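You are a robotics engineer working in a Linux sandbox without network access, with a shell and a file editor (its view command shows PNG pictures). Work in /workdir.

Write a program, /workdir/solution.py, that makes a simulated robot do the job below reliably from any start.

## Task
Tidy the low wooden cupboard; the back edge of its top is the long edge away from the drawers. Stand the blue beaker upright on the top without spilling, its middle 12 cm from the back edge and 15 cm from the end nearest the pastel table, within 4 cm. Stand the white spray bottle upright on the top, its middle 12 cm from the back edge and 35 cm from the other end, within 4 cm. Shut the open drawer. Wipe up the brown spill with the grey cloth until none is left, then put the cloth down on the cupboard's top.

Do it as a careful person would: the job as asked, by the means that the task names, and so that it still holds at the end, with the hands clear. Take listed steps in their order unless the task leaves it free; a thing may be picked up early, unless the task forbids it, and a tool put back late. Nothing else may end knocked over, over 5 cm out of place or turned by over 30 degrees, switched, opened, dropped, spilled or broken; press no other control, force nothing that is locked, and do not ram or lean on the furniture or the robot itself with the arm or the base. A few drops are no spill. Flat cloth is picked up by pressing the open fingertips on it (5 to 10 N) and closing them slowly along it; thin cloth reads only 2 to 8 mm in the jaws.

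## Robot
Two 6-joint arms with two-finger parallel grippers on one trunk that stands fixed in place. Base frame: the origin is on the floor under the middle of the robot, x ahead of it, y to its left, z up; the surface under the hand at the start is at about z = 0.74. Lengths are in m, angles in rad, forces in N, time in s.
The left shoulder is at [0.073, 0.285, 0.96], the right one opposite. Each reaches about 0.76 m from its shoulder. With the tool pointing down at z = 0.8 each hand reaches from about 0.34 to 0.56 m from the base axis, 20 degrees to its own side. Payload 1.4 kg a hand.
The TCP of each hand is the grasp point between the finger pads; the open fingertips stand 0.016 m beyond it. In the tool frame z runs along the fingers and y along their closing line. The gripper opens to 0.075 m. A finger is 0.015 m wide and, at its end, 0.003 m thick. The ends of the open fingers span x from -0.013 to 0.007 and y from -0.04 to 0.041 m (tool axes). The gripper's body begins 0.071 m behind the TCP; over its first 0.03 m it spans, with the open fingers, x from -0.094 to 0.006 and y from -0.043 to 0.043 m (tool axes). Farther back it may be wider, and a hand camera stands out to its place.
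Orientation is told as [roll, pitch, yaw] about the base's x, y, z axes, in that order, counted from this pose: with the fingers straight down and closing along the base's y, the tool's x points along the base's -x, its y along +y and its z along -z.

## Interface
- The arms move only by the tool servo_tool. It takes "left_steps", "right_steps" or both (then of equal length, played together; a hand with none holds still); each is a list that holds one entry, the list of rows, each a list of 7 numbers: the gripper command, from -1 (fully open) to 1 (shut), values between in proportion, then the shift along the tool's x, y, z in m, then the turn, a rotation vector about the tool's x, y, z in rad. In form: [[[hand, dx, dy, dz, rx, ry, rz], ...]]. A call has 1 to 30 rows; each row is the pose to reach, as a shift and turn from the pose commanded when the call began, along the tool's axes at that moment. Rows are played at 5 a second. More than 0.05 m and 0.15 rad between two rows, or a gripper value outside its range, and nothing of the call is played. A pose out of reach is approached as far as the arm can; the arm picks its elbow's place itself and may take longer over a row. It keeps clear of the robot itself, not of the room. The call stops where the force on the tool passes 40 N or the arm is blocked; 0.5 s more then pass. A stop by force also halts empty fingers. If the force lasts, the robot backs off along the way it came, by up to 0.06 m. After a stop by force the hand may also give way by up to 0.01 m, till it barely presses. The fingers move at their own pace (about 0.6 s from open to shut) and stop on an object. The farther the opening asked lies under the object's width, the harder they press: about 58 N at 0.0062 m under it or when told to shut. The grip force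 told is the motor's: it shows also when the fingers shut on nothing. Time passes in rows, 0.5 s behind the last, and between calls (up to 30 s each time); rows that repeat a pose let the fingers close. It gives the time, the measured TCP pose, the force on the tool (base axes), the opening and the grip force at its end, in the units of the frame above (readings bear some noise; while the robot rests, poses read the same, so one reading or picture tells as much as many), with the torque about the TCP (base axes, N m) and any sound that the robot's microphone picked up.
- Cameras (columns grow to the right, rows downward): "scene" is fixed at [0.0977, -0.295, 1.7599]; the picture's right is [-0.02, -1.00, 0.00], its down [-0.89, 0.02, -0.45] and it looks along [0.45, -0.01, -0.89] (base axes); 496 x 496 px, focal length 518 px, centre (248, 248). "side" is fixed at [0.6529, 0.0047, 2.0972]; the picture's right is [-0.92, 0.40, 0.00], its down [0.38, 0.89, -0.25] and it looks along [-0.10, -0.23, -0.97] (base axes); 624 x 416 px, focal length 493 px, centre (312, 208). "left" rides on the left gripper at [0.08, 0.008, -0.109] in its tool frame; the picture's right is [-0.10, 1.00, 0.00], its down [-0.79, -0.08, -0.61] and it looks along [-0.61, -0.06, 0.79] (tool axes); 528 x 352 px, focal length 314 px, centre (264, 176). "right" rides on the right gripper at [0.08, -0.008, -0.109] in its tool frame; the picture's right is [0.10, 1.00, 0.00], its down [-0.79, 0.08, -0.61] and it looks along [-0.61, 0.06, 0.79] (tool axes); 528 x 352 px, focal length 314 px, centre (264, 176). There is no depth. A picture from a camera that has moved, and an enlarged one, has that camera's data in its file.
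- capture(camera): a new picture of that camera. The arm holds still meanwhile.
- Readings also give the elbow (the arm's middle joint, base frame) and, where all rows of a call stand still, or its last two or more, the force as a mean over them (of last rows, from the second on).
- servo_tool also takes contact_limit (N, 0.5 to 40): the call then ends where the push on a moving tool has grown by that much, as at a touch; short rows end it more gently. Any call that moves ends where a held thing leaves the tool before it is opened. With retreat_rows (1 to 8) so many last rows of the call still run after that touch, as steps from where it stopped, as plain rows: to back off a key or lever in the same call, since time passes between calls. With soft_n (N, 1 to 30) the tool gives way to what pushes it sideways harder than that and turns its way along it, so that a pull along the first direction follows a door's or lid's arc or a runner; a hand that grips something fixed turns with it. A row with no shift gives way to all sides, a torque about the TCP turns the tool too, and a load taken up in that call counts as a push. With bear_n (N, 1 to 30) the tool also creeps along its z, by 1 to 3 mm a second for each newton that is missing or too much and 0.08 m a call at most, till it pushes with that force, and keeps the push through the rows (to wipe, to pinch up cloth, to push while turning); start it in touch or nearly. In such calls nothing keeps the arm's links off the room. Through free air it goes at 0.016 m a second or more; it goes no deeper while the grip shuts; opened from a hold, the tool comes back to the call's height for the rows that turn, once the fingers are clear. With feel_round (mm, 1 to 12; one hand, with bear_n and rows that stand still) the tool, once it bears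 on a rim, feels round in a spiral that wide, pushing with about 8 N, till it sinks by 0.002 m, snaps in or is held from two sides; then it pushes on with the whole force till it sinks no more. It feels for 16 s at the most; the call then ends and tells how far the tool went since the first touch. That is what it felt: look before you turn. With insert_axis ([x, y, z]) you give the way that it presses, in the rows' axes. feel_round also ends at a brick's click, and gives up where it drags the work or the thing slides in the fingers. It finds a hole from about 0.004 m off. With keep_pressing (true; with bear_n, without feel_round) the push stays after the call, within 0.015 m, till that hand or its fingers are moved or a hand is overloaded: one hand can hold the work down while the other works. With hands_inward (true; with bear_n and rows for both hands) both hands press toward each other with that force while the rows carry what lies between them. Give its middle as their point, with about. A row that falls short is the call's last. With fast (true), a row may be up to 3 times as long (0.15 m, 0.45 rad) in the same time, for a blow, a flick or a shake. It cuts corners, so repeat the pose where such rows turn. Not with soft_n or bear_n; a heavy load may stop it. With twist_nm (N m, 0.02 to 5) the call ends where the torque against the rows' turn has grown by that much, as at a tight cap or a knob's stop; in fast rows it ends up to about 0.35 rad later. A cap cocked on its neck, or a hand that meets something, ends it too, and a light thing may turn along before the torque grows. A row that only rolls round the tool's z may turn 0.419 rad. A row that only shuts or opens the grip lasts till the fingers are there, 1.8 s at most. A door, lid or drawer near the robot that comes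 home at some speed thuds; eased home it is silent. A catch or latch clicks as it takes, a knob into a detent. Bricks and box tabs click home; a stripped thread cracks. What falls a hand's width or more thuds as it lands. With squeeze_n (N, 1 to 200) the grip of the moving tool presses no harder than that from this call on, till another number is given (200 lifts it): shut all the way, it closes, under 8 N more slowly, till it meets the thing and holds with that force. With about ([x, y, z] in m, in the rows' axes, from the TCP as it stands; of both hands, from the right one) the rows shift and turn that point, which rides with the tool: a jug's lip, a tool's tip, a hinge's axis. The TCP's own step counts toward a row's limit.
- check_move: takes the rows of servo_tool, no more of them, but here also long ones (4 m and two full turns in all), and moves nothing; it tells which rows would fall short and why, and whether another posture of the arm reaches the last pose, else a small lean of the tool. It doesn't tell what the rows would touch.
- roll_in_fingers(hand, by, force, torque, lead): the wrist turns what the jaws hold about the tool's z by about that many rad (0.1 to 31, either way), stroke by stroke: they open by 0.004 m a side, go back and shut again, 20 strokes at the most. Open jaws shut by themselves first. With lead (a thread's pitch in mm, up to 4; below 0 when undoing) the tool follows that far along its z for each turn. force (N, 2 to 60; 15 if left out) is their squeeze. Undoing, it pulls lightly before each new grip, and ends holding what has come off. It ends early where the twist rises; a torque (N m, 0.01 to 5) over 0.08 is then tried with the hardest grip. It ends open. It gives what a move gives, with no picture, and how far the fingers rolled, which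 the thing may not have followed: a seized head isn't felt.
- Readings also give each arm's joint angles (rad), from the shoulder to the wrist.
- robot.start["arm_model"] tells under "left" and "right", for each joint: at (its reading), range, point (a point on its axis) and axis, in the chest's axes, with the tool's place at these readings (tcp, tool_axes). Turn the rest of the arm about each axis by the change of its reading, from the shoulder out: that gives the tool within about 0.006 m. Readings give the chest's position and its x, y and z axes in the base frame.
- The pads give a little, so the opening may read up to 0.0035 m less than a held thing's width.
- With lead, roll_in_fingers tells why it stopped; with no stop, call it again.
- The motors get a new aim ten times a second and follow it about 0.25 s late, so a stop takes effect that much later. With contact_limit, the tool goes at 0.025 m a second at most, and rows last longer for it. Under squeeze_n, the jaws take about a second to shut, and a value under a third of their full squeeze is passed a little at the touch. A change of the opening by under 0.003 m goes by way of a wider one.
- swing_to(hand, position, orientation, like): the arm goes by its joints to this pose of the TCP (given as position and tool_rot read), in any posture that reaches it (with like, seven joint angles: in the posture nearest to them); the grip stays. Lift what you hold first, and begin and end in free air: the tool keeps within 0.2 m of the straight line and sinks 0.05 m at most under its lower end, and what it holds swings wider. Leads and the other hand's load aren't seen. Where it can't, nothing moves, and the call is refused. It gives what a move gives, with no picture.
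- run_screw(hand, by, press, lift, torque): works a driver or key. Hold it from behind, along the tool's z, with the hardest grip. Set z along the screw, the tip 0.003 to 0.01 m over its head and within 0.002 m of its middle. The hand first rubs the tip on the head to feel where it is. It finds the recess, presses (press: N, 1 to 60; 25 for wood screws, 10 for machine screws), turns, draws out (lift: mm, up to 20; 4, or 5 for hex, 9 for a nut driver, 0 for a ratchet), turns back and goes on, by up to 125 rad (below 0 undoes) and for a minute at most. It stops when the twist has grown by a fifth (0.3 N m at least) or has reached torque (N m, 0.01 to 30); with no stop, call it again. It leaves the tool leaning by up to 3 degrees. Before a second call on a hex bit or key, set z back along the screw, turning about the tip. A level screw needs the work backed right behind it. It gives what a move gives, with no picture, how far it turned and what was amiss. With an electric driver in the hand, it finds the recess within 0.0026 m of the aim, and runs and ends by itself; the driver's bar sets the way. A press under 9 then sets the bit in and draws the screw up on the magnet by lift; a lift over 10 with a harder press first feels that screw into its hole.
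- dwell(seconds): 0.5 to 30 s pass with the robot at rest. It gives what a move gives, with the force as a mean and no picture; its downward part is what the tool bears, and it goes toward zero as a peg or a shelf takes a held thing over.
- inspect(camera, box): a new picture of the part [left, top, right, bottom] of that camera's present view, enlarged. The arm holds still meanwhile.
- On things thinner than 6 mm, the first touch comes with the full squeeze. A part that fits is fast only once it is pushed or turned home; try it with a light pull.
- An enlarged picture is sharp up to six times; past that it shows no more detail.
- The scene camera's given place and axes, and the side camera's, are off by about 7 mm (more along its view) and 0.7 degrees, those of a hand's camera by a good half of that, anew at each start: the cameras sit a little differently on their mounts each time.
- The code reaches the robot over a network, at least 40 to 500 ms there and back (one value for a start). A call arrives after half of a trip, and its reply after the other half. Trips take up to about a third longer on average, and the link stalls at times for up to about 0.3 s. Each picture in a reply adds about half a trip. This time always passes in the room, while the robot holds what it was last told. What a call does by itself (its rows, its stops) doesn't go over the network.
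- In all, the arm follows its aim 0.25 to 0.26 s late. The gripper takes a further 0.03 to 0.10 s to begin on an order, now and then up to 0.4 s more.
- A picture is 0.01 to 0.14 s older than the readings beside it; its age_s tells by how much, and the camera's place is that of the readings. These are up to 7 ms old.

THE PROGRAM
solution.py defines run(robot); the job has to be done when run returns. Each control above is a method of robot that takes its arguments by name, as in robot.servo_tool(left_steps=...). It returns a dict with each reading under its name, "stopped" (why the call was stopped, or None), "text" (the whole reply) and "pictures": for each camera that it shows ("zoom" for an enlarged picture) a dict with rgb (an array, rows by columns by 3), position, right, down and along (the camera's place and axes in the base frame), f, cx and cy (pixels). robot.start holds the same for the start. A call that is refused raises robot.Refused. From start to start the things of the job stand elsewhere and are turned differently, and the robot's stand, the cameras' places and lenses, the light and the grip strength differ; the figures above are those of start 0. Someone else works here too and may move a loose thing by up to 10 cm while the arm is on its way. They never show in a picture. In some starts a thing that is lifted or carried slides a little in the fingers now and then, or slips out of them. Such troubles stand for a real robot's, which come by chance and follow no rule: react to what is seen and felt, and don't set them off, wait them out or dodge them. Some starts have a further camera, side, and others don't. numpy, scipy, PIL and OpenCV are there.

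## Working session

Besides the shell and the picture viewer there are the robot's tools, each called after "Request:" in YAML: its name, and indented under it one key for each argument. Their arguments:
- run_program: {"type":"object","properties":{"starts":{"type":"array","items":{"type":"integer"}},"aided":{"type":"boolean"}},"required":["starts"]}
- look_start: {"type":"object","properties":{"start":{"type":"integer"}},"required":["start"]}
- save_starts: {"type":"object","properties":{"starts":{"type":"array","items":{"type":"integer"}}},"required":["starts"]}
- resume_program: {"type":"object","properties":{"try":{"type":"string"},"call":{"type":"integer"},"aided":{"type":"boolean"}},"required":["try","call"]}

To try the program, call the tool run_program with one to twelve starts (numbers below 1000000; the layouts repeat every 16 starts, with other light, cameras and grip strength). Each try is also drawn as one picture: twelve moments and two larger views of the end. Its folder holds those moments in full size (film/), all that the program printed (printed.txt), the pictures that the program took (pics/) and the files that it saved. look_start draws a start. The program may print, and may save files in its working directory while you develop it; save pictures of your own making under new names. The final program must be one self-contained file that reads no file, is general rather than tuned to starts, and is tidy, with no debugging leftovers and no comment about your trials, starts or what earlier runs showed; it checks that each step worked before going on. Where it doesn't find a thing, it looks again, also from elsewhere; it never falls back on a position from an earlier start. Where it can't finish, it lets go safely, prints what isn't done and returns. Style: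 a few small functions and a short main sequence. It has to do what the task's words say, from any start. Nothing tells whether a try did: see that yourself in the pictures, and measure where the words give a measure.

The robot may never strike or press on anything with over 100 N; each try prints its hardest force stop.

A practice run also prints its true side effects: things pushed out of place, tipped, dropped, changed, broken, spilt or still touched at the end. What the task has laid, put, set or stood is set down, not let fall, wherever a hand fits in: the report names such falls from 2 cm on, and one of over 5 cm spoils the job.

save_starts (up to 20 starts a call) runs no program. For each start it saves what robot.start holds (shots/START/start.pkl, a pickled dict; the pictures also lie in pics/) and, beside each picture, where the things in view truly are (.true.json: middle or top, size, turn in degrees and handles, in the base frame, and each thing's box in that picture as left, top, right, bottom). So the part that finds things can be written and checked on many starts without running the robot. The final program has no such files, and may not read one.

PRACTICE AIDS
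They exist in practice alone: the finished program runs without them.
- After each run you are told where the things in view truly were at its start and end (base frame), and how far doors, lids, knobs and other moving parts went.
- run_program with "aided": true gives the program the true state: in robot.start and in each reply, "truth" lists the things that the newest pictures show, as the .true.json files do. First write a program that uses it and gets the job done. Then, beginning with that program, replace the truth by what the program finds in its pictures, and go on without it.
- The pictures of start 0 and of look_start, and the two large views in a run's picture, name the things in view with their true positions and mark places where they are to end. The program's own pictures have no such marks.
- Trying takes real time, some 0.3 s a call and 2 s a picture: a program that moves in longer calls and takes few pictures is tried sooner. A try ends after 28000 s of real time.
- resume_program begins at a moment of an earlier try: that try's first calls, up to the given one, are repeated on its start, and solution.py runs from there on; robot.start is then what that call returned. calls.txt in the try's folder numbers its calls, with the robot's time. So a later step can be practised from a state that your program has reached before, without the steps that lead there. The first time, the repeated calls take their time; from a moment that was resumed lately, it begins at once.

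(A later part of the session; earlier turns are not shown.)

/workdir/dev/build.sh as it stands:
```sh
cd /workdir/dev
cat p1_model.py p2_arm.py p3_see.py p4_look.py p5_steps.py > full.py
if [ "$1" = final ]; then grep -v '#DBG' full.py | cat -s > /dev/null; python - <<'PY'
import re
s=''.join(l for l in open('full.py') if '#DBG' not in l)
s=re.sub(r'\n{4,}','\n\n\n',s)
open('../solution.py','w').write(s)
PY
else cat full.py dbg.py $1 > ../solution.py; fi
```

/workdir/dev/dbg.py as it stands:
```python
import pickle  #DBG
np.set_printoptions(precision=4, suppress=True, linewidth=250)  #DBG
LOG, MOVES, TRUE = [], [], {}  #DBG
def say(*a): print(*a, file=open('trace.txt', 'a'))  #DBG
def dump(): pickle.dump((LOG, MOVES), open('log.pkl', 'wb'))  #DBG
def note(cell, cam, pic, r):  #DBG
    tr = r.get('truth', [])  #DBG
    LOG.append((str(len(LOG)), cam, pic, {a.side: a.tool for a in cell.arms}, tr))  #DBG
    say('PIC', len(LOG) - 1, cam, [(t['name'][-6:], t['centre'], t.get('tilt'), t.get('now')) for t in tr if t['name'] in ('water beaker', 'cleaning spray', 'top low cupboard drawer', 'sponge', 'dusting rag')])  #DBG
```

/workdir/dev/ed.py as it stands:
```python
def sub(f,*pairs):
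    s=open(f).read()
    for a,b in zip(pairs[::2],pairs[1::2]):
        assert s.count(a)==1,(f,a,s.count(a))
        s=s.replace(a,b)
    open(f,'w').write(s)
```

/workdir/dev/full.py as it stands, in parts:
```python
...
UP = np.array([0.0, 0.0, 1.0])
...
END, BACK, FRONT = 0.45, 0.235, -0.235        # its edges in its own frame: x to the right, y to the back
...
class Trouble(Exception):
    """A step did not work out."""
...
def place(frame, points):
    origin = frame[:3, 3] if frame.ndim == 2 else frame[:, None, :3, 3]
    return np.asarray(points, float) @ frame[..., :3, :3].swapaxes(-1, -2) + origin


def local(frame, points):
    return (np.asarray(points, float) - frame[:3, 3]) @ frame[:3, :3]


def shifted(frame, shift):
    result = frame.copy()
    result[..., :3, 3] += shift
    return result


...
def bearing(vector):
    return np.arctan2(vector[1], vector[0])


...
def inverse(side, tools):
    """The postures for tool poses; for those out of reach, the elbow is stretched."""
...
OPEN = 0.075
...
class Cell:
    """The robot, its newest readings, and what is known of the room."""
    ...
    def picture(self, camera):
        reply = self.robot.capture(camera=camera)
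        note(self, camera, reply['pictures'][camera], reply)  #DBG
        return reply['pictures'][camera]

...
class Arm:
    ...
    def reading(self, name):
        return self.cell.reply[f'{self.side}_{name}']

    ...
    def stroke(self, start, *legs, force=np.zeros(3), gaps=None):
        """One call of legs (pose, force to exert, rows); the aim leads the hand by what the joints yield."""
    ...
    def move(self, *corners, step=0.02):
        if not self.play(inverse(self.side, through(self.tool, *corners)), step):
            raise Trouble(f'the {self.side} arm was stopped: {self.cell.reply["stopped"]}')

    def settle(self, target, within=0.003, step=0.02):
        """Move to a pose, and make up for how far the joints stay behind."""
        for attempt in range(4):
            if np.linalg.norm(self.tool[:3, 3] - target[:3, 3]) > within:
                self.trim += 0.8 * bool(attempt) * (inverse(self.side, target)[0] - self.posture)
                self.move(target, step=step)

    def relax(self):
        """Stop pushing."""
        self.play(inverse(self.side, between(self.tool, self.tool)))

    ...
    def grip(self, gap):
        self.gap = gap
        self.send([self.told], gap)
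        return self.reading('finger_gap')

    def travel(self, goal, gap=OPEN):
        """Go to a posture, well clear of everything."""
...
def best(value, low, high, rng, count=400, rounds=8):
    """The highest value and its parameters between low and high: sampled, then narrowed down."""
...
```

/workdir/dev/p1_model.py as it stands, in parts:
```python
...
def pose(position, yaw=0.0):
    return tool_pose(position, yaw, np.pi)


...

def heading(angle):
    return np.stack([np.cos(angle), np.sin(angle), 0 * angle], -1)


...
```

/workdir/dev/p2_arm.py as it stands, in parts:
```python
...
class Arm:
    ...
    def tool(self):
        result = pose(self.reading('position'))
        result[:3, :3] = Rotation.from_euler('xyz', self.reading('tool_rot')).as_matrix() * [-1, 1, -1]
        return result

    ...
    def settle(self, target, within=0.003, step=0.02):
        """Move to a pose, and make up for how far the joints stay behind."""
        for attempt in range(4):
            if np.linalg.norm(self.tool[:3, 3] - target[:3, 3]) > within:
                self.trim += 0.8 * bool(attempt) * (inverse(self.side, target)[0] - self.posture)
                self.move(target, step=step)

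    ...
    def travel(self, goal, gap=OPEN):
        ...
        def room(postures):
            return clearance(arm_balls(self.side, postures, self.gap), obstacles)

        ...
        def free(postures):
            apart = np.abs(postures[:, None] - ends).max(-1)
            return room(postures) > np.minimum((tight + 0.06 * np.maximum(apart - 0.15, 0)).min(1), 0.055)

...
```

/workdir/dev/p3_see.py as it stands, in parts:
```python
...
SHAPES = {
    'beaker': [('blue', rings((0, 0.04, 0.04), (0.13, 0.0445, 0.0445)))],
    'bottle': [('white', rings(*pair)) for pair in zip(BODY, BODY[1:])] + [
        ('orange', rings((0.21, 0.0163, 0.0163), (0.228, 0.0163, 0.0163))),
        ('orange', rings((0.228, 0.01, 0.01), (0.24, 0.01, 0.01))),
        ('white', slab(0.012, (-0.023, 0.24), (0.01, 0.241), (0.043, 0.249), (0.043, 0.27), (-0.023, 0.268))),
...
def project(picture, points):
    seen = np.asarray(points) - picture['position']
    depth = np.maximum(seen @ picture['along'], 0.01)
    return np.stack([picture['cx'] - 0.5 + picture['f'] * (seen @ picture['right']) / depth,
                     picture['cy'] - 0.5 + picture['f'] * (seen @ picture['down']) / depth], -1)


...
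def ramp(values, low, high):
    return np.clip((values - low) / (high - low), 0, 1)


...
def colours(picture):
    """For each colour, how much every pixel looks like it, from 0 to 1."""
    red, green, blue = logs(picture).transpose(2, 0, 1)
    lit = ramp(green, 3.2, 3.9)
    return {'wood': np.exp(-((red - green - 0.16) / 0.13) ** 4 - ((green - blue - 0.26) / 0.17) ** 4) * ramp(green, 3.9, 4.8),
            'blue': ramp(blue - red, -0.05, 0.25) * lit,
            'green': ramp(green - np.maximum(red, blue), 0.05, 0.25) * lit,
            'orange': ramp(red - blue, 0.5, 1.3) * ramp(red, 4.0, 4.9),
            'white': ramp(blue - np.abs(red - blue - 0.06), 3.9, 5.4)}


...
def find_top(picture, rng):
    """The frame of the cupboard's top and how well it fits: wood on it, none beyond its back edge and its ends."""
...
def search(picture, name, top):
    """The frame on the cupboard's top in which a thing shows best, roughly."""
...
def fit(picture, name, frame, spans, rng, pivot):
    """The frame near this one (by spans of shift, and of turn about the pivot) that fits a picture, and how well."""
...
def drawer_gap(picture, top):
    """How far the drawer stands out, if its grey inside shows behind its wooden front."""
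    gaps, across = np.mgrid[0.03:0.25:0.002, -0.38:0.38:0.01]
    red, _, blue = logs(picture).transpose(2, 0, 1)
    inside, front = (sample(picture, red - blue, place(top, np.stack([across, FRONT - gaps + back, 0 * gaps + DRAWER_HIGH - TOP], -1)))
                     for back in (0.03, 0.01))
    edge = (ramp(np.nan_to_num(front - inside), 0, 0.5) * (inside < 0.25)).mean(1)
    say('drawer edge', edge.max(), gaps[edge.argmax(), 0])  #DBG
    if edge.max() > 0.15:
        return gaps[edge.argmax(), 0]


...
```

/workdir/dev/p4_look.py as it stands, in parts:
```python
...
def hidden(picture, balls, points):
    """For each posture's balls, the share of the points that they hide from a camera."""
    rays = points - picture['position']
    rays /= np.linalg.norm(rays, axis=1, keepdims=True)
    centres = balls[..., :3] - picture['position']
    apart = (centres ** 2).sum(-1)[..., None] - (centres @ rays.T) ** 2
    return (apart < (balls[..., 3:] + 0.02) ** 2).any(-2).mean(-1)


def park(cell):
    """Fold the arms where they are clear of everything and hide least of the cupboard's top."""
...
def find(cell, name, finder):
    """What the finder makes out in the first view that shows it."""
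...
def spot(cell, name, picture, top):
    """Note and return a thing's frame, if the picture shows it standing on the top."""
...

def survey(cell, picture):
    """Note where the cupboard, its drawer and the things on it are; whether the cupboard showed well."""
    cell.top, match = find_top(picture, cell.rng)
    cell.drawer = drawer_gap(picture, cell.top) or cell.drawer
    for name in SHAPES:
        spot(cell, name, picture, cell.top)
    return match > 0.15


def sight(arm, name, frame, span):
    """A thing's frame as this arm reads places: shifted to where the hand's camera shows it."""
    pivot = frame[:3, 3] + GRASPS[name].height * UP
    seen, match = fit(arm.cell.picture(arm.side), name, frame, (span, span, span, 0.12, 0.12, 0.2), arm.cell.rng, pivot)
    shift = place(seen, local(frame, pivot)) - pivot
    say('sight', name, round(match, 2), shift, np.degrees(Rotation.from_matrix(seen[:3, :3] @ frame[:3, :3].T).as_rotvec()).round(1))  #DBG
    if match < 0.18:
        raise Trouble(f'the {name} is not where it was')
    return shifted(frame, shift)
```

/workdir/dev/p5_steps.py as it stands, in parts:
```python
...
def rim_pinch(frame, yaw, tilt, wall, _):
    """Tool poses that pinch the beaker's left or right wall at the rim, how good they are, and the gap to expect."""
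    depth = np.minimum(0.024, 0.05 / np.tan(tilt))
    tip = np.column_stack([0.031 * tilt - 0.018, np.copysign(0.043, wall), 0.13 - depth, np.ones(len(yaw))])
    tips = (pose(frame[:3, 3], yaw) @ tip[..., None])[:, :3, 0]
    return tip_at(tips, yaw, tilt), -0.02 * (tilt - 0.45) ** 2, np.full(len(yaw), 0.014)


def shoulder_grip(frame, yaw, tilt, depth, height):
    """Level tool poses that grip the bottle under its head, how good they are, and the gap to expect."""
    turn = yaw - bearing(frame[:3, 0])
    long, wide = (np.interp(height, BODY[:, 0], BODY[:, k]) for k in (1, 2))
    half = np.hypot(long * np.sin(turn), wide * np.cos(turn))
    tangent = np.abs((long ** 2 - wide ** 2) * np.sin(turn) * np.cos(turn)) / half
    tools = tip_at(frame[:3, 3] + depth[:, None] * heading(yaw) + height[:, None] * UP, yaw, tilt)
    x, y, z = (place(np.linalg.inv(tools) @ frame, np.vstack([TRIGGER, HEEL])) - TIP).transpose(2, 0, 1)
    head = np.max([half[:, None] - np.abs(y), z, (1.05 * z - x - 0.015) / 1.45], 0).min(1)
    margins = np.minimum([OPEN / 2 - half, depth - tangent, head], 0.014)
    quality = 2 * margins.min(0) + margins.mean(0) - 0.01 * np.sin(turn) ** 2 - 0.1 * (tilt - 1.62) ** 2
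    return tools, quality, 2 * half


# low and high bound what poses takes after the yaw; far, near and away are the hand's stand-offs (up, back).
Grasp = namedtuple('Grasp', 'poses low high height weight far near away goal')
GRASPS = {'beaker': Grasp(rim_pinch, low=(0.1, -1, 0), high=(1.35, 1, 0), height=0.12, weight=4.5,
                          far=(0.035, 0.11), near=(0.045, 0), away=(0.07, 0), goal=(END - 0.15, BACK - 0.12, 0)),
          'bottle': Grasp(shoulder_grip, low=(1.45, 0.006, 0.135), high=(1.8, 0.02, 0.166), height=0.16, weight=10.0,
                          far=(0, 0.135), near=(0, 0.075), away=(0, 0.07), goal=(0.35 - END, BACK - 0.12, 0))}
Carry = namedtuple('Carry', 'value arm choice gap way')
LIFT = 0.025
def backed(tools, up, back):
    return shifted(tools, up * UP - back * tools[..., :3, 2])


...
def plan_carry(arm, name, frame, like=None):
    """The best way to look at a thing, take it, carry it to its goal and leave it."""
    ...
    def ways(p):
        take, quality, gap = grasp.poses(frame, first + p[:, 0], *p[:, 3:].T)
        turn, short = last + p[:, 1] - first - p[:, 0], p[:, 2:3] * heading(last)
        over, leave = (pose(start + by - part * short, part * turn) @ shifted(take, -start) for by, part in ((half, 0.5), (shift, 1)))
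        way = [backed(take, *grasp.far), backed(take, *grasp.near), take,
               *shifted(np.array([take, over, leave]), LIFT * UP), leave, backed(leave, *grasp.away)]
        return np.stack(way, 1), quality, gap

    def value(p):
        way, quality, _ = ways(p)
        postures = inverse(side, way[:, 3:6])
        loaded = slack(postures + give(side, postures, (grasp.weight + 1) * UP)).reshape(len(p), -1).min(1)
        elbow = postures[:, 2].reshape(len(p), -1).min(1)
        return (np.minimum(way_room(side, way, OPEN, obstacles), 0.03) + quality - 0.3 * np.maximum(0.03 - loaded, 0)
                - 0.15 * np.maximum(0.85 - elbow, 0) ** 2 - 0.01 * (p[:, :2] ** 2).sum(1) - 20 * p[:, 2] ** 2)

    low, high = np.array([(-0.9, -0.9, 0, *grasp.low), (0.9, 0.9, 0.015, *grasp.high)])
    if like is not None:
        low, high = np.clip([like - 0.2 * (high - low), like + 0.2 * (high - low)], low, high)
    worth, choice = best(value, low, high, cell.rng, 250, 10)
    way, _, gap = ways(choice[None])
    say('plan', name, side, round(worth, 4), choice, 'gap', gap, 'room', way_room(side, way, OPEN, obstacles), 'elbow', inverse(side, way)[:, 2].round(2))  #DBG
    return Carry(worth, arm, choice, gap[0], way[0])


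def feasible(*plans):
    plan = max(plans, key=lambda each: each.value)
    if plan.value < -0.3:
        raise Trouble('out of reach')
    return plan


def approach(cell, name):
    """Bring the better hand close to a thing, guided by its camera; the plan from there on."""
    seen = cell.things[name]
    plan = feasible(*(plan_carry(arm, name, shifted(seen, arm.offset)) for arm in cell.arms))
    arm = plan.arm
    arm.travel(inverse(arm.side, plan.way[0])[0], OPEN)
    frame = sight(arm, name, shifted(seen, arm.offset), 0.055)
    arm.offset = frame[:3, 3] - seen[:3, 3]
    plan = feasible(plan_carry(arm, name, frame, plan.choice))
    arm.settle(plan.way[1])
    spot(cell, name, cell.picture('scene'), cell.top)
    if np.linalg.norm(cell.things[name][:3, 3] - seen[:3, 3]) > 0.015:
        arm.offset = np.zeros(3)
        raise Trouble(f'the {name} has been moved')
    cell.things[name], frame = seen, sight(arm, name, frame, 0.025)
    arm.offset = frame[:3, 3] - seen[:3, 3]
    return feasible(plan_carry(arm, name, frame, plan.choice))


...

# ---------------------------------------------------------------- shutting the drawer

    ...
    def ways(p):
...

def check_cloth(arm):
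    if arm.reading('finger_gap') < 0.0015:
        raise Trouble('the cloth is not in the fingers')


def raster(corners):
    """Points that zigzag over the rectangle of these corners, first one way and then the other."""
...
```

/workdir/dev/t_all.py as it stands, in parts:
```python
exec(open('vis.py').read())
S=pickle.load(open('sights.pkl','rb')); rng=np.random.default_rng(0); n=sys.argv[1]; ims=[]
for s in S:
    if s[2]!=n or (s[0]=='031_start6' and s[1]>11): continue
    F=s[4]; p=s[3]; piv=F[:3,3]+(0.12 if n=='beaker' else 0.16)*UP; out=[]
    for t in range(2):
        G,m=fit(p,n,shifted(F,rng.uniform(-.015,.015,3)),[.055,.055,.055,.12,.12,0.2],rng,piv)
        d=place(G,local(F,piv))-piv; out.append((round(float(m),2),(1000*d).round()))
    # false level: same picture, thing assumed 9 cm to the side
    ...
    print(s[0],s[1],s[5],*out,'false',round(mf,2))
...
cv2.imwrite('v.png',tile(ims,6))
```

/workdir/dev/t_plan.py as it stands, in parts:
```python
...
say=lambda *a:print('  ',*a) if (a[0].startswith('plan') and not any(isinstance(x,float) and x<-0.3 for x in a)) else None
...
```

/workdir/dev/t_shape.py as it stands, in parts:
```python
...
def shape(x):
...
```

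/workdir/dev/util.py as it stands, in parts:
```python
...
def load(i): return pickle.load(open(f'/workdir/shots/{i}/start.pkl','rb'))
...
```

```bash
cd /workdir/dev; cp p5_steps.py old3_p5.py; cp p4_look.py old3_p4.py; export OMP_NUM_THREADS=1; python - <<'E'
from ed import sub
sub('p5_steps.py',
'''"""Tool poses that pinch the beaker's left or right wall at the rim, how good they are, and the gap to expect."""''',
'''"""Tool poses that pinch the beaker's left or right wall at the rim, and how good they are."""''',
'''-0.02 * (tilt - 0.45) ** 2, np.full(len(yaw), 0.014)''','''-0.02 * (tilt - 0.45) ** 2''',
'''"""Level tool poses that grip the bottle under its head, how good they are, and the gap to expect."""''',
'''"""Level tool poses that grip the bottle under its head, and how good they are: its flat sides hold best."""''',
'''    quality = 2 * margins.min(0) + margins.mean(0) - 0.01 * np.sin(turn) ** 2 - 0.1 * (tilt - 1.62) ** 2
    return tools, quality, 2 * half
''','''    return tools, 2 * margins.min(0) + margins.mean(0) - 0.03 * np.sin(turn) ** 2 - 0.1 * (tilt - 1.62) ** 2
''',
'''Grasp = namedtuple('Grasp', 'poses low high height weight far near away goal')
GRASPS = {'beaker': Grasp(rim_pinch, low=(0.1, -1, 0), high=(1.35, 1, 0), height=0.12, weight=4.5,
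                          far=(0.035, 0.11), near=(0.045, 0), away=(0.07, 0), goal=(END - 0.15, BACK - 0.12, 0)),
          'bottle': Grasp(shoulder_grip, low=(1.45, 0.006, 0.135), high=(1.8, 0.02, 0.166), height=0.16, weight=10.0,
                          far=(0, 0.135), near=(0, 0.075), away=(0, 0.07), goal=(0.35 - END, BACK - 0.12, 0))}
Carry = namedtuple('Carry', 'value arm choice gap way')''',
'''Grasp = namedtuple('Grasp', 'poses low high height weight gaps release tapers far near away goal')
GRASPS = {'beaker': Grasp(rim_pinch, low=(0.1, -1, 0), high=(1.35, 1, 0), height=0.12, weight=4.5,
                          gaps=(0.0015, 0.027), release=OPEN, tapers=False,
                          far=(0, 0.13), near=(0.025, 0.04), away=(0.07, 0), goal=(END - 0.15, BACK - 0.12, 0)),
          'bottle': Grasp(shoulder_grip, low=(1.45, 0.006, 0.135), high=(1.8, 0.02, 0.166), height=0.16, weight=10.0,
                          gaps=(0.022, 0.062), release=0.024, tapers=True,
                          far=(0, 0.135), near=(0, 0.075), away=(0, 0.07), goal=(0.35 - END, BACK - 0.12, 0))}
Carry = namedtuple('Carry', 'value arm choice way')''',
'''        take, quality, gap = grasp''','''        take, quality = grasp''',
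'''        return np.stack(way, 1), quality, gap''','''        return np.stack(way, 1), quality''',
'''        way, quality, _ = ways(p)''','''        way, quality = ways(p)''',
'''    way, _, gap = ways(choice[None])
    say('plan', name, side, round(worth, 4), choice, 'gap', gap,''','''    way = ways(choice[None])[0]  #DBG
    say('plan', name, side, round(worth, 4), choice, 'turn', round(np.degrees(first + choice[0] - bearing(frame[:3, 0])) % 360),''',
'''    return Carry(worth, arm, choice, gap[0], way[0])''','''    return Carry(worth, arm, choice, ways(choice[None])[0][0])''')
s=open('p5_steps.py').read()
a=s.index('def approach'); b=s.index('# ---------------------------------------------------------------- shutting')
s=s[:a]+'''def corrected(plan, name, span):
    """A new plan from where the hand's camera shows the thing, unless the scene shows that it has been moved."""
    arm, cell = plan.arm, plan.arm.cell
    seen = cell.things[name]
    spot(cell, name, cell.picture('scene'), cell.top)
    if np.linalg.norm(cell.things[name][:3, 3] - seen[:3, 3]) > 0.015:
        raise Trouble(f'the {name} has been moved')
    cell.things[name], frame = seen, sight(arm, name, shifted(seen, arm.offset), span)
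    arm.offset = frame[:3, 3] - seen[:3, 3]
    return feasible(plan_carry(arm, name, frame, plan.choice))


def approach(cell, name):
    """Bring the better hand close to a thing, guided by its camera; the plan from there on."""
    plan = feasible(*(plan_carry(arm, name, shifted(cell.things[name], arm.offset)) for arm in cell.arms))
    plan.arm.travel(inverse(plan.arm.side, plan.way[0])[0])
    plan = corrected(plan, name, 0.055)
    plan.arm.settle(plan.way[1])
    return corrected(plan, name, 0.025)


def check_hold(arm, name, least, most):
    if not least < arm.reading('finger_gap') < most:
        raise Trouble(f'the {name} is not in the fingers')


def carry(arm, name, way):
    """Lift, carry and set down in one call. What tapers is first lifted on the spot, to let it settle in the fingers."""
    grasp = GRASPS[name]
    bear, rest = grasp.weight * UP, 0 * UP
    check_hold(arm, name, *grasp.gaps)
    if grasp.tapers:
        arm.stroke(way[0], (way[1], bear, 8), (way[0], rest, 8))
        check_hold(arm, name, *grasp.gaps)
        way = shifted(way, max((arm.tool - way[0])[2, 3], 0) * UP)
    arm.stroke(way[0], (way[1], bear, 6), (way[2], bear, 8), (way[3], bear, 8), (way[4], rest, 8))


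def stand(cell, name):
    """Carry a thing low over the top to its goal."""
    plan = approach(cell, name)
    arm, grasp = plan.arm, GRASPS[name]
    arm.settle(plan.way[1])
    arm.settle(plan.way[2], step=0.012)
    cell.picture(arm.side)  #DBG
    held = np.linalg.inv(arm.tool) @ cell.things[name]
    try:
        arm.grip(0)
        carry(arm, name, plan.way[2:])
        cell.picture(arm.side)  #DBG
    finally:
        cell.things[name] = arm.tool @ held
        arm.relax()
        arm.grip(min(arm.reading('finger_gap') + grasp.release, OPEN))
        arm.move(backed(arm.tool, *grasp.away), step=0.012)


def stands(cell, name, within=0.027):
    frame = find(cell, name, partial(spot, cell, name))
    say('OFF', name, local(cell.top, frame[:3, 3]) - GRASPS[name].goal)  #DBG
    return np.linalg.norm(local(cell.top, frame[:3, 3]) - GRASPS[name].goal) < within


'''+s[b:]
open('p5_steps.py','w').write(s)
sub('p5_steps.py','''def check_cloth(arm):
    if arm.reading('finger_gap') < 0.0015:
        raise Trouble('the cloth is not in the fingers')


''','',
'''        check_cloth(arm)
        arm.move(shifted(arm.tool, high), shifted(plan.rub''','''        check_hold(arm, 'cloth', 0.0015, OPEN)
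        arm.move(shifted(arm.tool, high), shifted(plan.rub''',
'''            check_cloth(arm)''','''            check_hold(arm, 'cloth', 0.0015, OPEN)''')
sub('p3_see.py','edge.max() > 0.15','edge.max() > 0.18')
sub('p4_look.py','match < 0.18','match < 0.14')
E
bash build.sh; python t_plan.py beaker,bottle $(seq 0 15) | cut -c1-190
```

```text
0
   plan beaker right 0.03 [ 0.001 -0.001  0.     0.45  -0.524  0.   ] turn 325 room [0.107] elbow [1.38 1.36 1.41 1.35 1.46 1.51 1.57 1.38]
   plan bottle right 0.046 [-0.445 -0.479  0.     1.663  0.02   0.153] turn 41 room [0.03] elbow [1.68 1.39 0.83 0.85 1.46 1.83 1.82 2.08]
   t 6.4
1
   plan beaker left 0.0152 [-0.    -0.208  0.007  1.247 -0.818  0.   ] turn 15 room [0.034] elbow [2.05 1.59 1.37 1.35 1.18 0.79 0.81 0.68]
   plan bottle left 0.0645 [ 0.082 -0.392  0.004  1.524  0.013  0.135] turn 0 room [0.043] elbow [2.55 2.29 1.93 1.93 2.19 2.21 2.21 2.46]
   t 5.6
2
   plan beaker right 0.03 [-0.001  0.     0.     0.451 -0.96   0.   ] turn 337 room [0.107] elbow [1.43 1.4  1.46 1.4  1.47 1.49 1.55 1.36]
   plan bottle right 0.0716 [-0.187  0.002  0.     1.62   0.016  0.141] turn 181 room [0.03] elbow [1.88 1.55 0.99 1.   1.35 1.61 1.6  1.98]
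   t 7.2
3
   plan beaker right 0.03 [-0.001 -0.001  0.     0.45   0.381  0.   ] turn 342 room [0.107] elbow [1.26 1.22 1.27 1.21 1.4  1.49 1.55 1.36]
   plan bottle right 0.0667 [-0.147 -0.052  0.003  1.663  0.02   0.152] turn 18 room [0.03] elbow [1.79 1.44 0.78 0.8  1.28 1.61 1.6  1.98]
   t 8.0
4
   plan beaker right 0.03 [ 0.001  0.     0.     0.451 -1.     0.   ] turn 288 room [0.077] elbow [1.93 1.98 2.07 2.01 2.14 2.18 2.24 2.05]
   plan bottle right 0.0414 [0.83  0.791 0.003 1.576 0.019 0.151] turn 332 room [0.051] elbow [1.89 1.8  1.62 1.63 1.98 2.26 2.25 2.37]
   t 6.4
5
   plan beaker right 0.03 [ 0.001  0.     0.     0.451 -1.     0.   ] turn 295 room [0.077] elbow [2.08 2.16 2.27 2.21 2.25 2.18 2.24 2.05]
   plan bottle right 0.0634 [0.398 0.814 0.002 1.565 0.015 0.135] turn 359 room [0.038] elbow [2.37 2.16 1.85 1.85 2.08 2.24 2.24 2.34]
   t 7.8
6
   plan beaker right 0.03 [ 0.001  0.     0.     0.451 -1.     0.   ] turn 296 room [0.077] elbow [1.66 1.67 1.73 1.68 2.04 2.18 2.24 2.05]
   plan bottle right 0.0622 [ 0.895 -0.023  0.     1.487  0.017  0.156] turn 180 room [0.054] elbow [1.51 1.44 1.25 1.23 2.08 2.52 2.53 2.82]
   t 8.4
7
   plan beaker left 0.0152 [-0.004  0.212  0.007  1.25   0.34   0.   ] turn 9 room [0.05] elbow [1.77 1.22 0.88 0.86 0.87 0.79 0.81 0.69]
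   plan bottle left 0.0656 [-0.76  -0.042  0.001  1.546  0.02   0.158] turn 180 room [0.064] elbow [2.17 2.08 1.91 1.91 2.18 2.25 2.26 2.56]
   t 7.5
8
   plan beaker right 0.0299 [0.023 0.004 0.    0.512 0.533 0.   ] turn 336 room [0.094] elbow [1.07 0.92 0.94 0.85 1.15 1.3  1.36 1.15]
   plan bottle right 0.0604 [ 0.042 -0.002  0.001  1.709  0.016  0.164] turn 334 room [0.03] elbow [1.77 1.41 0.69 0.71 1.29 1.61 1.6  1.97]
   t 9.1
9
   plan beaker left 0.0155 [-0.003 -0.206  0.007  1.243 -0.698  0.   ] turn 10 room [0.036] elbow [2.1  1.66 1.45 1.43 1.19 0.79 0.81 0.68]
   plan bottle left 0.0564 [0.873 0.624 0.007 1.583 0.019 0.139] turn 353 room [0.038] elbow [1.98 1.92 1.79 1.79 2.05 2.1  2.09 2.29]
   t 5.3
10
   plan beaker right 0.0281 [0.097 0.007 0.    0.748 0.714 0.   ] turn 341 room [0.067] elbow [1.36 1.03 0.91 0.84 1.42 1.63 1.67 1.52]
   plan bottle right 0.0365 [-0.645 -0.125  0.     1.645  0.016  0.161] turn 73 room [0.043] elbow [1.5  1.26 0.76 0.78 1.51 1.91 1.9  2.24]
   t 7.0
11
   plan beaker right 0.03 [-0.001 -0.     0.     0.451 -0.795  0.   ] turn 323 room [0.092] elbow [1.63 1.63 1.69 1.64 1.44 1.13 1.2  0.95]
   plan bottle right 0.0672 [0.624 0.018 0.    1.621 0.02  0.143] turn 350 room [0.032] elbow [1.56 1.32 0.84 0.86 1.58 1.89 1.88 2.22]
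   t 7.7
12
   plan beaker right 0.0299 [0.028 0.006 0.    0.525 1.    0.   ] turn 329 room [0.108] elbow [1.09 0.92 0.94 0.85 1.17 1.28 1.34 1.13]
   plan bottle right 0.067 [-0.656  0.037  0.     1.615  0.02   0.14 ] turn 9 room [0.031] elbow [1.51 1.28 0.81 0.83 1.55 1.89 1.88 2.22]
   t 7.1
13
   plan beaker right 0.03 [ 0.001  0.     0.     0.451 -1.     0.   ] turn 297 room [0.077] elbow [2.08 2.17 2.27 2.21 2.26 2.18 2.24 2.05]
   plan bottle right 0.0459 [ 0.86  -0.749  0.     1.566  0.02   0.142] turn 344 room [0.045] elbow [1.36 1.21 0.9  0.91 2.08 2.27 2.27 2.4 ]
   t 6.4
14
   plan beaker right 0.03 [ 0.001  0.     0.     0.451 -1.     0.   ] turn 287 room [0.077] elbow [2.02 2.09 2.19 2.13 2.19 2.18 2.24 2.05]
   plan bottle right 0.0419 [0.713 0.741 0.    1.572 0.02  0.153] turn 326 room [0.054] elbow [1.45 1.23 0.78 0.78 1.77 2.28 2.28 2.41]
   t 6.8
15
   plan beaker right 0.03 [ 0.001  0.     0.     0.451 -1.     0.   ] turn 296 room [0.077] elbow [1.71 1.72 1.79 1.73 2.06 2.18 2.24 2.05]
   plan bottle right 0.0625 [ 0.879 -0.043  0.001  1.492  0.019  0.159] turn 180 room [0.072] elbow [1.63 1.55 1.37 1.36 2.11 2.51 2.52 2.81]
   t 7.3
```

```bash
cd /workdir/dev; export OMP_NUM_THREADS=1; python - <<'E'
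from ed import sub
s=open('p5_steps.py').read()
a=s.index('STEPS = ')
s=s[:a]+'''def placing(name, within):
    return f'stand the {name} at its place', partial(stands, name=name, within=within), partial(stand, name=name)


# A step is (title, check, action); at the end the standing things are checked once more.
STEPS = (placing('beaker', 0.027), placing('bottle', 0.027),
         ('shut the drawer', drawer_is_shut, shut_drawer),
         ('wipe up the spill and put the cloth down', is_clean, wipe),
         placing('beaker', 0.035), placing('bottle', 0.035))


def achieve(cell, check, action=None, tries=6):
    """Act until a look with both arms out of the way shows the step done."""
    for left in range(tries, -1, -1):
        try:
            park(cell)
            if check(cell):
                return True
            if left:
                spot_all(cell, cell.picture('scene'))
                action(cell)
        except (Trouble, cell.robot.Refused) as trouble:
            print('Trouble:', trouble)
            say('TROUBLE', trouble)  #DBG
        finally:  #DBG
            dump()  #DBG
    return False


def run(robot):
    cell = Cell(robot)
    survey(cell, robot.start['pictures']['scene'])
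    if not achieve(cell, sees_cupboard, tries=0):
        print('Not done: the whole job')
        return
    done = {}
    for title, check, action in STEPS:
        say('STEP', title)  #DBG
        done[title] = achieve(cell, check, action)
    for title in done:
        print('Done:' if done[title] else 'Not done:', title)
'''
s=s.replace('def stands(cell, name, within=0.027):','def stands(cell, name, within):')
open('p5_steps.py','w').write(s)
s=open('p4_look.py').read()
a=s.index('def survey'); b=s.index('def sight')
s=s[:a]+'''def spot_all(cell, picture):
    for name in SHAPES:
        spot(cell, name, picture, cell.top)


def survey(cell, picture):
    """Note where the cupboard, its drawer and the things on it are; True if the cupboard shows well."""
    top, match = find_top(picture, cell.rng)
    if match > 0.15 or cell.top is None:
        cell.top = top
        cell.drawer = drawer_gap(picture, top) or cell.drawer
        spot_all(cell, picture)
    return match > 0.15 or None


def sees_cupboard(cell):
    return find(cell, 'cupboard', lambda picture, _: survey(cell, picture))


'''+s[b:]
open('p4_look.py','w').write(s)
E
bash build.sh
cat > t_fp.py <<'E'
import glob
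exec(open('vis.py').read())
rng=np.random.default_rng(0)
for d in sorted(glob.glob('/workdir/runs/03[01]*')):
    LOG=pickle.load(open(d+'/log.pkl','rb'))[0]; top=find_top(LOG[0][2],rng)[0]; out=[]
    for k,n in ((3,'beaker'),(10,'bottle')):
        p=LOG[k][2]
        F=search(p,n,top); G,m=fit(p,n,F,(.015,.015,0,0,0,.3),rng,F[:3,3])
        mask=np.zeros(p['rgb'].shape[:2],np.uint8)
        for _,pts in SHAPES[n]: cv2.fillConvexPoly(mask,cv2.convexHull(np.int32(project(p,place(G,pts)))),255)
        q=dict(p,rgb=cv2.inpaint(np.ascontiguousarray(p['rgb']),cv2.dilate(mask,np.ones((9,9))),3,cv2.INPAINT_TELEA))
        F=search(q,n,top); H,mf=fit(q,n,F,(.015,.015,0,0,0,.3),rng,F[:3,3])
        out.append((n,LOG[k][1],round(float(m),2),round(float(mf),2),local(top,H[:3,3])[:2].round(2).tolist()))
    print(d[-11:],out,flush=True)
E
python t_fp.py
```

```text
/030_start0 [('beaker', 'scene', 0.28, 0.1, [0.13, -0.05]), ('bottle', 'scene', 0.32, 0.06, [0.03, -0.23])]
/030_start1 [('beaker', 'scene', 0.39, 0.21, [0.19, -0.05]), ('bottle', 'scene', 0.23, 0.15, [0.23, -0.19])]
031_start10 [('beaker', 'scene', 0.12, 0.03, [-0.39, 0.05]), ('bottle', 'scene', 0.31, 0.1, [-0.06, -0.16])]
031_start11 [('beaker', 'scene', 0.29, 0.05, [0.29, -0.01]), ('bottle', 'scene', 0.29, 0.08, [0.05, -0.06])]
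031_start14 [('beaker', 'scene', 0.28, 0.05, [0.19, -0.09]), ('bottle', 'scene', 0.3, 0.08, [0.22, -0.13])]
/031_start2 [('beaker', 'scene', 0.31, 0.02, [0.36, -0.12]), ('bottle', 'scene', 0.23, 0.09, [0.2, -0.18])]
/031_start4 [('beaker', 'scene', 0.38, 0.03, [0.22, -0.1]), ('bottle', 'scene', 0.32, 0.07, [0.09, 0.09])]
/031_start6 [('beaker', 'scene', 0.41, 0.07, [0.12, -0.02]), ('bottle', 'scene', 0.34, 0.08, [-0.34, -0.16])]
/031_start7 [('beaker', 'scene', 0.29, 0.11, [0.2, -0.08]), ('bottle', 'scene', 0.33, 0.07, [-0.21, -0.21])]
/031_start9 [('beaker', 'scene', 0.29, 0.06, [0.15, -0.05]), ('bottle', 'scene', 0.28, 0.08, [-0.2, -0.15])]
```

```bash
cd /workdir/dev; export OMP_NUM_THREADS=1; python - <<'E'
from ed import sub
sub('p3_see.py',"""'blue': ramp(blue - red, -0.05, 0.25) * lit,""","""'blue': ramp(blue - red, -0.05, 0.25) * ramp(blue - green, -0.3, -0.12) * lit,""")
sub('p1_model.py','''def heading(angle):''','''def apart(one, other):
    return np.linalg.norm(one[:3, 3] - other[:3, 3])


def heading(angle):''')
sub('p2_arm.py','''np.linalg.norm(self.tool[:3, 3] - target[:3, 3]) > within''','''apart(self.tool, target) > within''',
'''            apart = np.abs(postures[:, None] - ends).max(-1)
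            return room(postures) > np.minimum((tight + 0.06 * np.maximum(apart - 0.15, 0)).min(1), 0.055)''',
'''            turned = np.abs(postures[:, None] - ends).max(-1)
            return room(postures) > np.minimum((tight + 0.06 * np.maximum(turned - 0.15, 0)).min(1), 0.055)''')
sub('p4_look.py','''    apart = (centres ** 2).sum(-1)[..., None] - (centres @ rays.T) ** 2
    return (apart <''','''    misses = (centres ** 2).sum(-1)[..., None] - (centres @ rays.T) ** 2
    return (misses <''')
s=open('p4_look.py').read()
a=s.index('def sight')
s=s[:a]+'''def sight(arm, name, span):
    """A thing's frame as this arm reads places, from the hand's camera; the scene tells if the thing has been moved."""
    cell, known = arm.cell, arm.cell.things[name]
    spot(cell, name, cell.picture('scene'), cell.top)
    picture = cell.picture(arm.side)
    for seen in [cell.things[name], known] if apart(cell.things[name], known) > 0.015 else [known]:
        frame = shifted(seen, arm.offset)
        pivot = frame[:3, 3] + GRASPS[name].height * UP
        fitted, match = fit(picture, name, frame, (span, span, span, 0.12, 0.12, 0.2), cell.rng, pivot)
        offset = arm.offset + place(fitted, local(frame, pivot)) - pivot
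        say('sight', name, round(match, 2), offset - arm.offset, np.degrees(Rotation.from_matrix(fitted[:3, :3] @ frame[:3, :3].T).as_rotvec()).round(1), 'MOVED' * (seen is not known))  #DBG
        if match > 0.14 and np.linalg.norm(offset) < 0.065:
            cell.things[name], arm.offset = seen, offset
            return shifted(seen, offset)
    raise Trouble(f'the {name} is not where it was')
'''
open('p4_look.py','w').write(s)
s=open('p5_steps.py').read()
a=s.index('def corrected'); b=s.index('def check_hold')
s=s[:a]+'''def approach(cell, name):
    """Bring the better hand close to a thing, till its camera shows it where expected; the plan from there on."""
    plan = feasible(*(plan_carry(arm, name, shifted(cell.things[name], arm.offset)) for arm in cell.arms))
    arm = plan.arm
    arm.travel(inverse(arm.side, plan.way[0])[0])
    for look in range(4):
        expected, far = shifted(cell.things[name], arm.offset), plan.way[0]
        frame = sight(arm, name, 0.025 if look else 0.055)
        plan = feasible(plan_carry(arm, name, frame, plan.choice))
        if look and apart(frame, expected) < 0.015:
            return plan
        arm.move(far, plan.way[0])
        arm.settle(plan.way[1])
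    raise Trouble(f'the {name} does not stay put')


'''+s[b:]
open('p5_steps.py','w').write(s)
sub('p5_steps.py','''    return np.linalg.norm(local(cell.top, frame[:3, 3]) - GRASPS[name].goal) < within''','''    return apart(frame, cell.top @ pose(GRASPS[name].goal)) < within''')
E
bash build.sh; python t_fp.py; python t_all.py beaker | cut -c1-100
```

```text
/030_start0 [('beaker', 'scene', 0.28, 0.04, [0.27, -0.14]), ('bottle', 'scene', 0.32, 0.06, [0.03, -0.23])]
/030_start1 [('beaker', 'scene', 0.39, 0.05, [-0.06, 0.1]), ('bottle', 'scene', 0.23, 0.15, [0.23, -0.19])]
031_start10 [('beaker', 'scene', 0.12, 0.03, [-0.39, 0.05]), ('bottle', 'scene', 0.31, 0.1, [-0.06, -0.16])]
031_start11 [('beaker', 'scene', 0.29, 0.04, [-0.41, 0.03]), ('bottle', 'scene', 0.29, 0.08, [0.05, -0.06])]
031_start14 [('beaker', 'scene', 0.28, 0.04, [0.19, -0.09]), ('bottle', 'scene', 0.3, 0.08, [0.22, -0.13])]
/031_start2 [('beaker', 'scene', 0.31, 0.02, [0.36, -0.12]), ('bottle', 'scene', 0.23, 0.09, [0.2, -0.18])]
/031_start4 [('beaker', 'scene', 0.38, 0.02, [0.2, -0.12]), ('bottle', 'scene', 0.32, 0.07, [0.09, 0.09])]
/031_start6 [('beaker', 'scene', 0.41, 0.02, [0.24, -0.09]), ('bottle', 'scene', 0.34, 0.08, [-0.34, -0.16])]
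/031_start7 [('beaker', 'scene', 0.29, 0.02, [0.13, 0.21]), ('bottle', 'scene', 0.33, 0.07, [-0.21, -0.21])]
/031_start9 [('beaker', 'scene', 0.29, 0.01, [-0.28, -0.19]), ('bottle', 'scene', 0.28, 0.08, [-0.2, -0.15])]
030_start0 2 0.75 (0.75, array([ -7., -22.,  11.])) (0.75, array([ -7., -22.,  11.])) false -0.0
030_start0 4 0.71 (0.71, array([ -9., -20.,   7.])) (0.71, array([-10., -19.,   7.])) false -0.0
030_start1 2 0.73 (0.73, array([-1.,  4., 20.])) (0.73, array([-1.,  4., 20.])) false -0.0
030_start1 4 0.8 (-0.0, array([  6., -13.,  -5.])) (-0.0, array([  1., -11.,  -6.])) false -0.0
031_start10 2 0.65 (0.65, array([ 7., -5., 21.])) (0.66, array([ 7., -5., 21.])) false -0.0
031_start10 4 0.78 (0.78, array([ 4., -8., 15.])) (0.78, array([ 5., -8., 15.])) false 0.06
031_start11 2 0.65 (0.65, array([ 7.,  4., -1.])) (0.65, array([ 7.,  4., -1.])) false 0.63
031_start11 4 0.66 (0.64, array([3., 2., 1.])) (0.64, array([3., 2., 1.])) false 0.41
031_start14 2 0.71 (0.7, array([ 8.,  3., -3.])) (0.7, array([ 8.,  3., -3.])) false 0.49
031_start14 4 0.69 (0.69, array([ 8.,  2., -2.])) (0.69, array([ 8.,  2., -3.])) false 0.46
031_start2 2 0.69 (0.69, array([  6., -10.,   1.])) (0.68, array([  6., -10.,   1.])) false -0.0
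031_start2 4 0.54 (0.54, array([ 4., -8.,  3.])) (0.54, array([ 4., -8.,  2.])) false -0.0
031_start4 2 0.7 (0.7, array([-4., -0.,  5.])) (0.69, array([-4., -0.,  5.])) false 0.34
031_start4 4 0.55 (0.56, array([-4., -1.,  4.])) (0.55, array([-4., -1.,  3.])) false -0.0
031_start6 2 0.64 (0.63, array([ -4., -29.,  15.])) (0.64, array([ -4., -29.,  15.])) false -0.0
031_start6 4 0.7 (0.68, array([ -3., -25.,  11.])) (0.69, array([ -3., -25.,  11.])) false -0.0
031_start7 2 0.76 (0.76, array([-39.,   9.,  -5.])) (0.75, array([-28.,   7.,  -7.])) false 0.68
031_start7 4 0.5 (0.59, array([ 3.,  2., -8.])) (0.59, array([ 3.,  2., -8.])) false 0.41
031_start9 2 0.74 (-0.0, array([ -2.,  -3., -11.])) (0.73, array([-3., -6.,  5.])) false -0.0
031_start9 4 0.58 (0.56, array([ 28., -19.,   6.])) (0.68, array([ 2., -3.,  6.])) false -0.0
```

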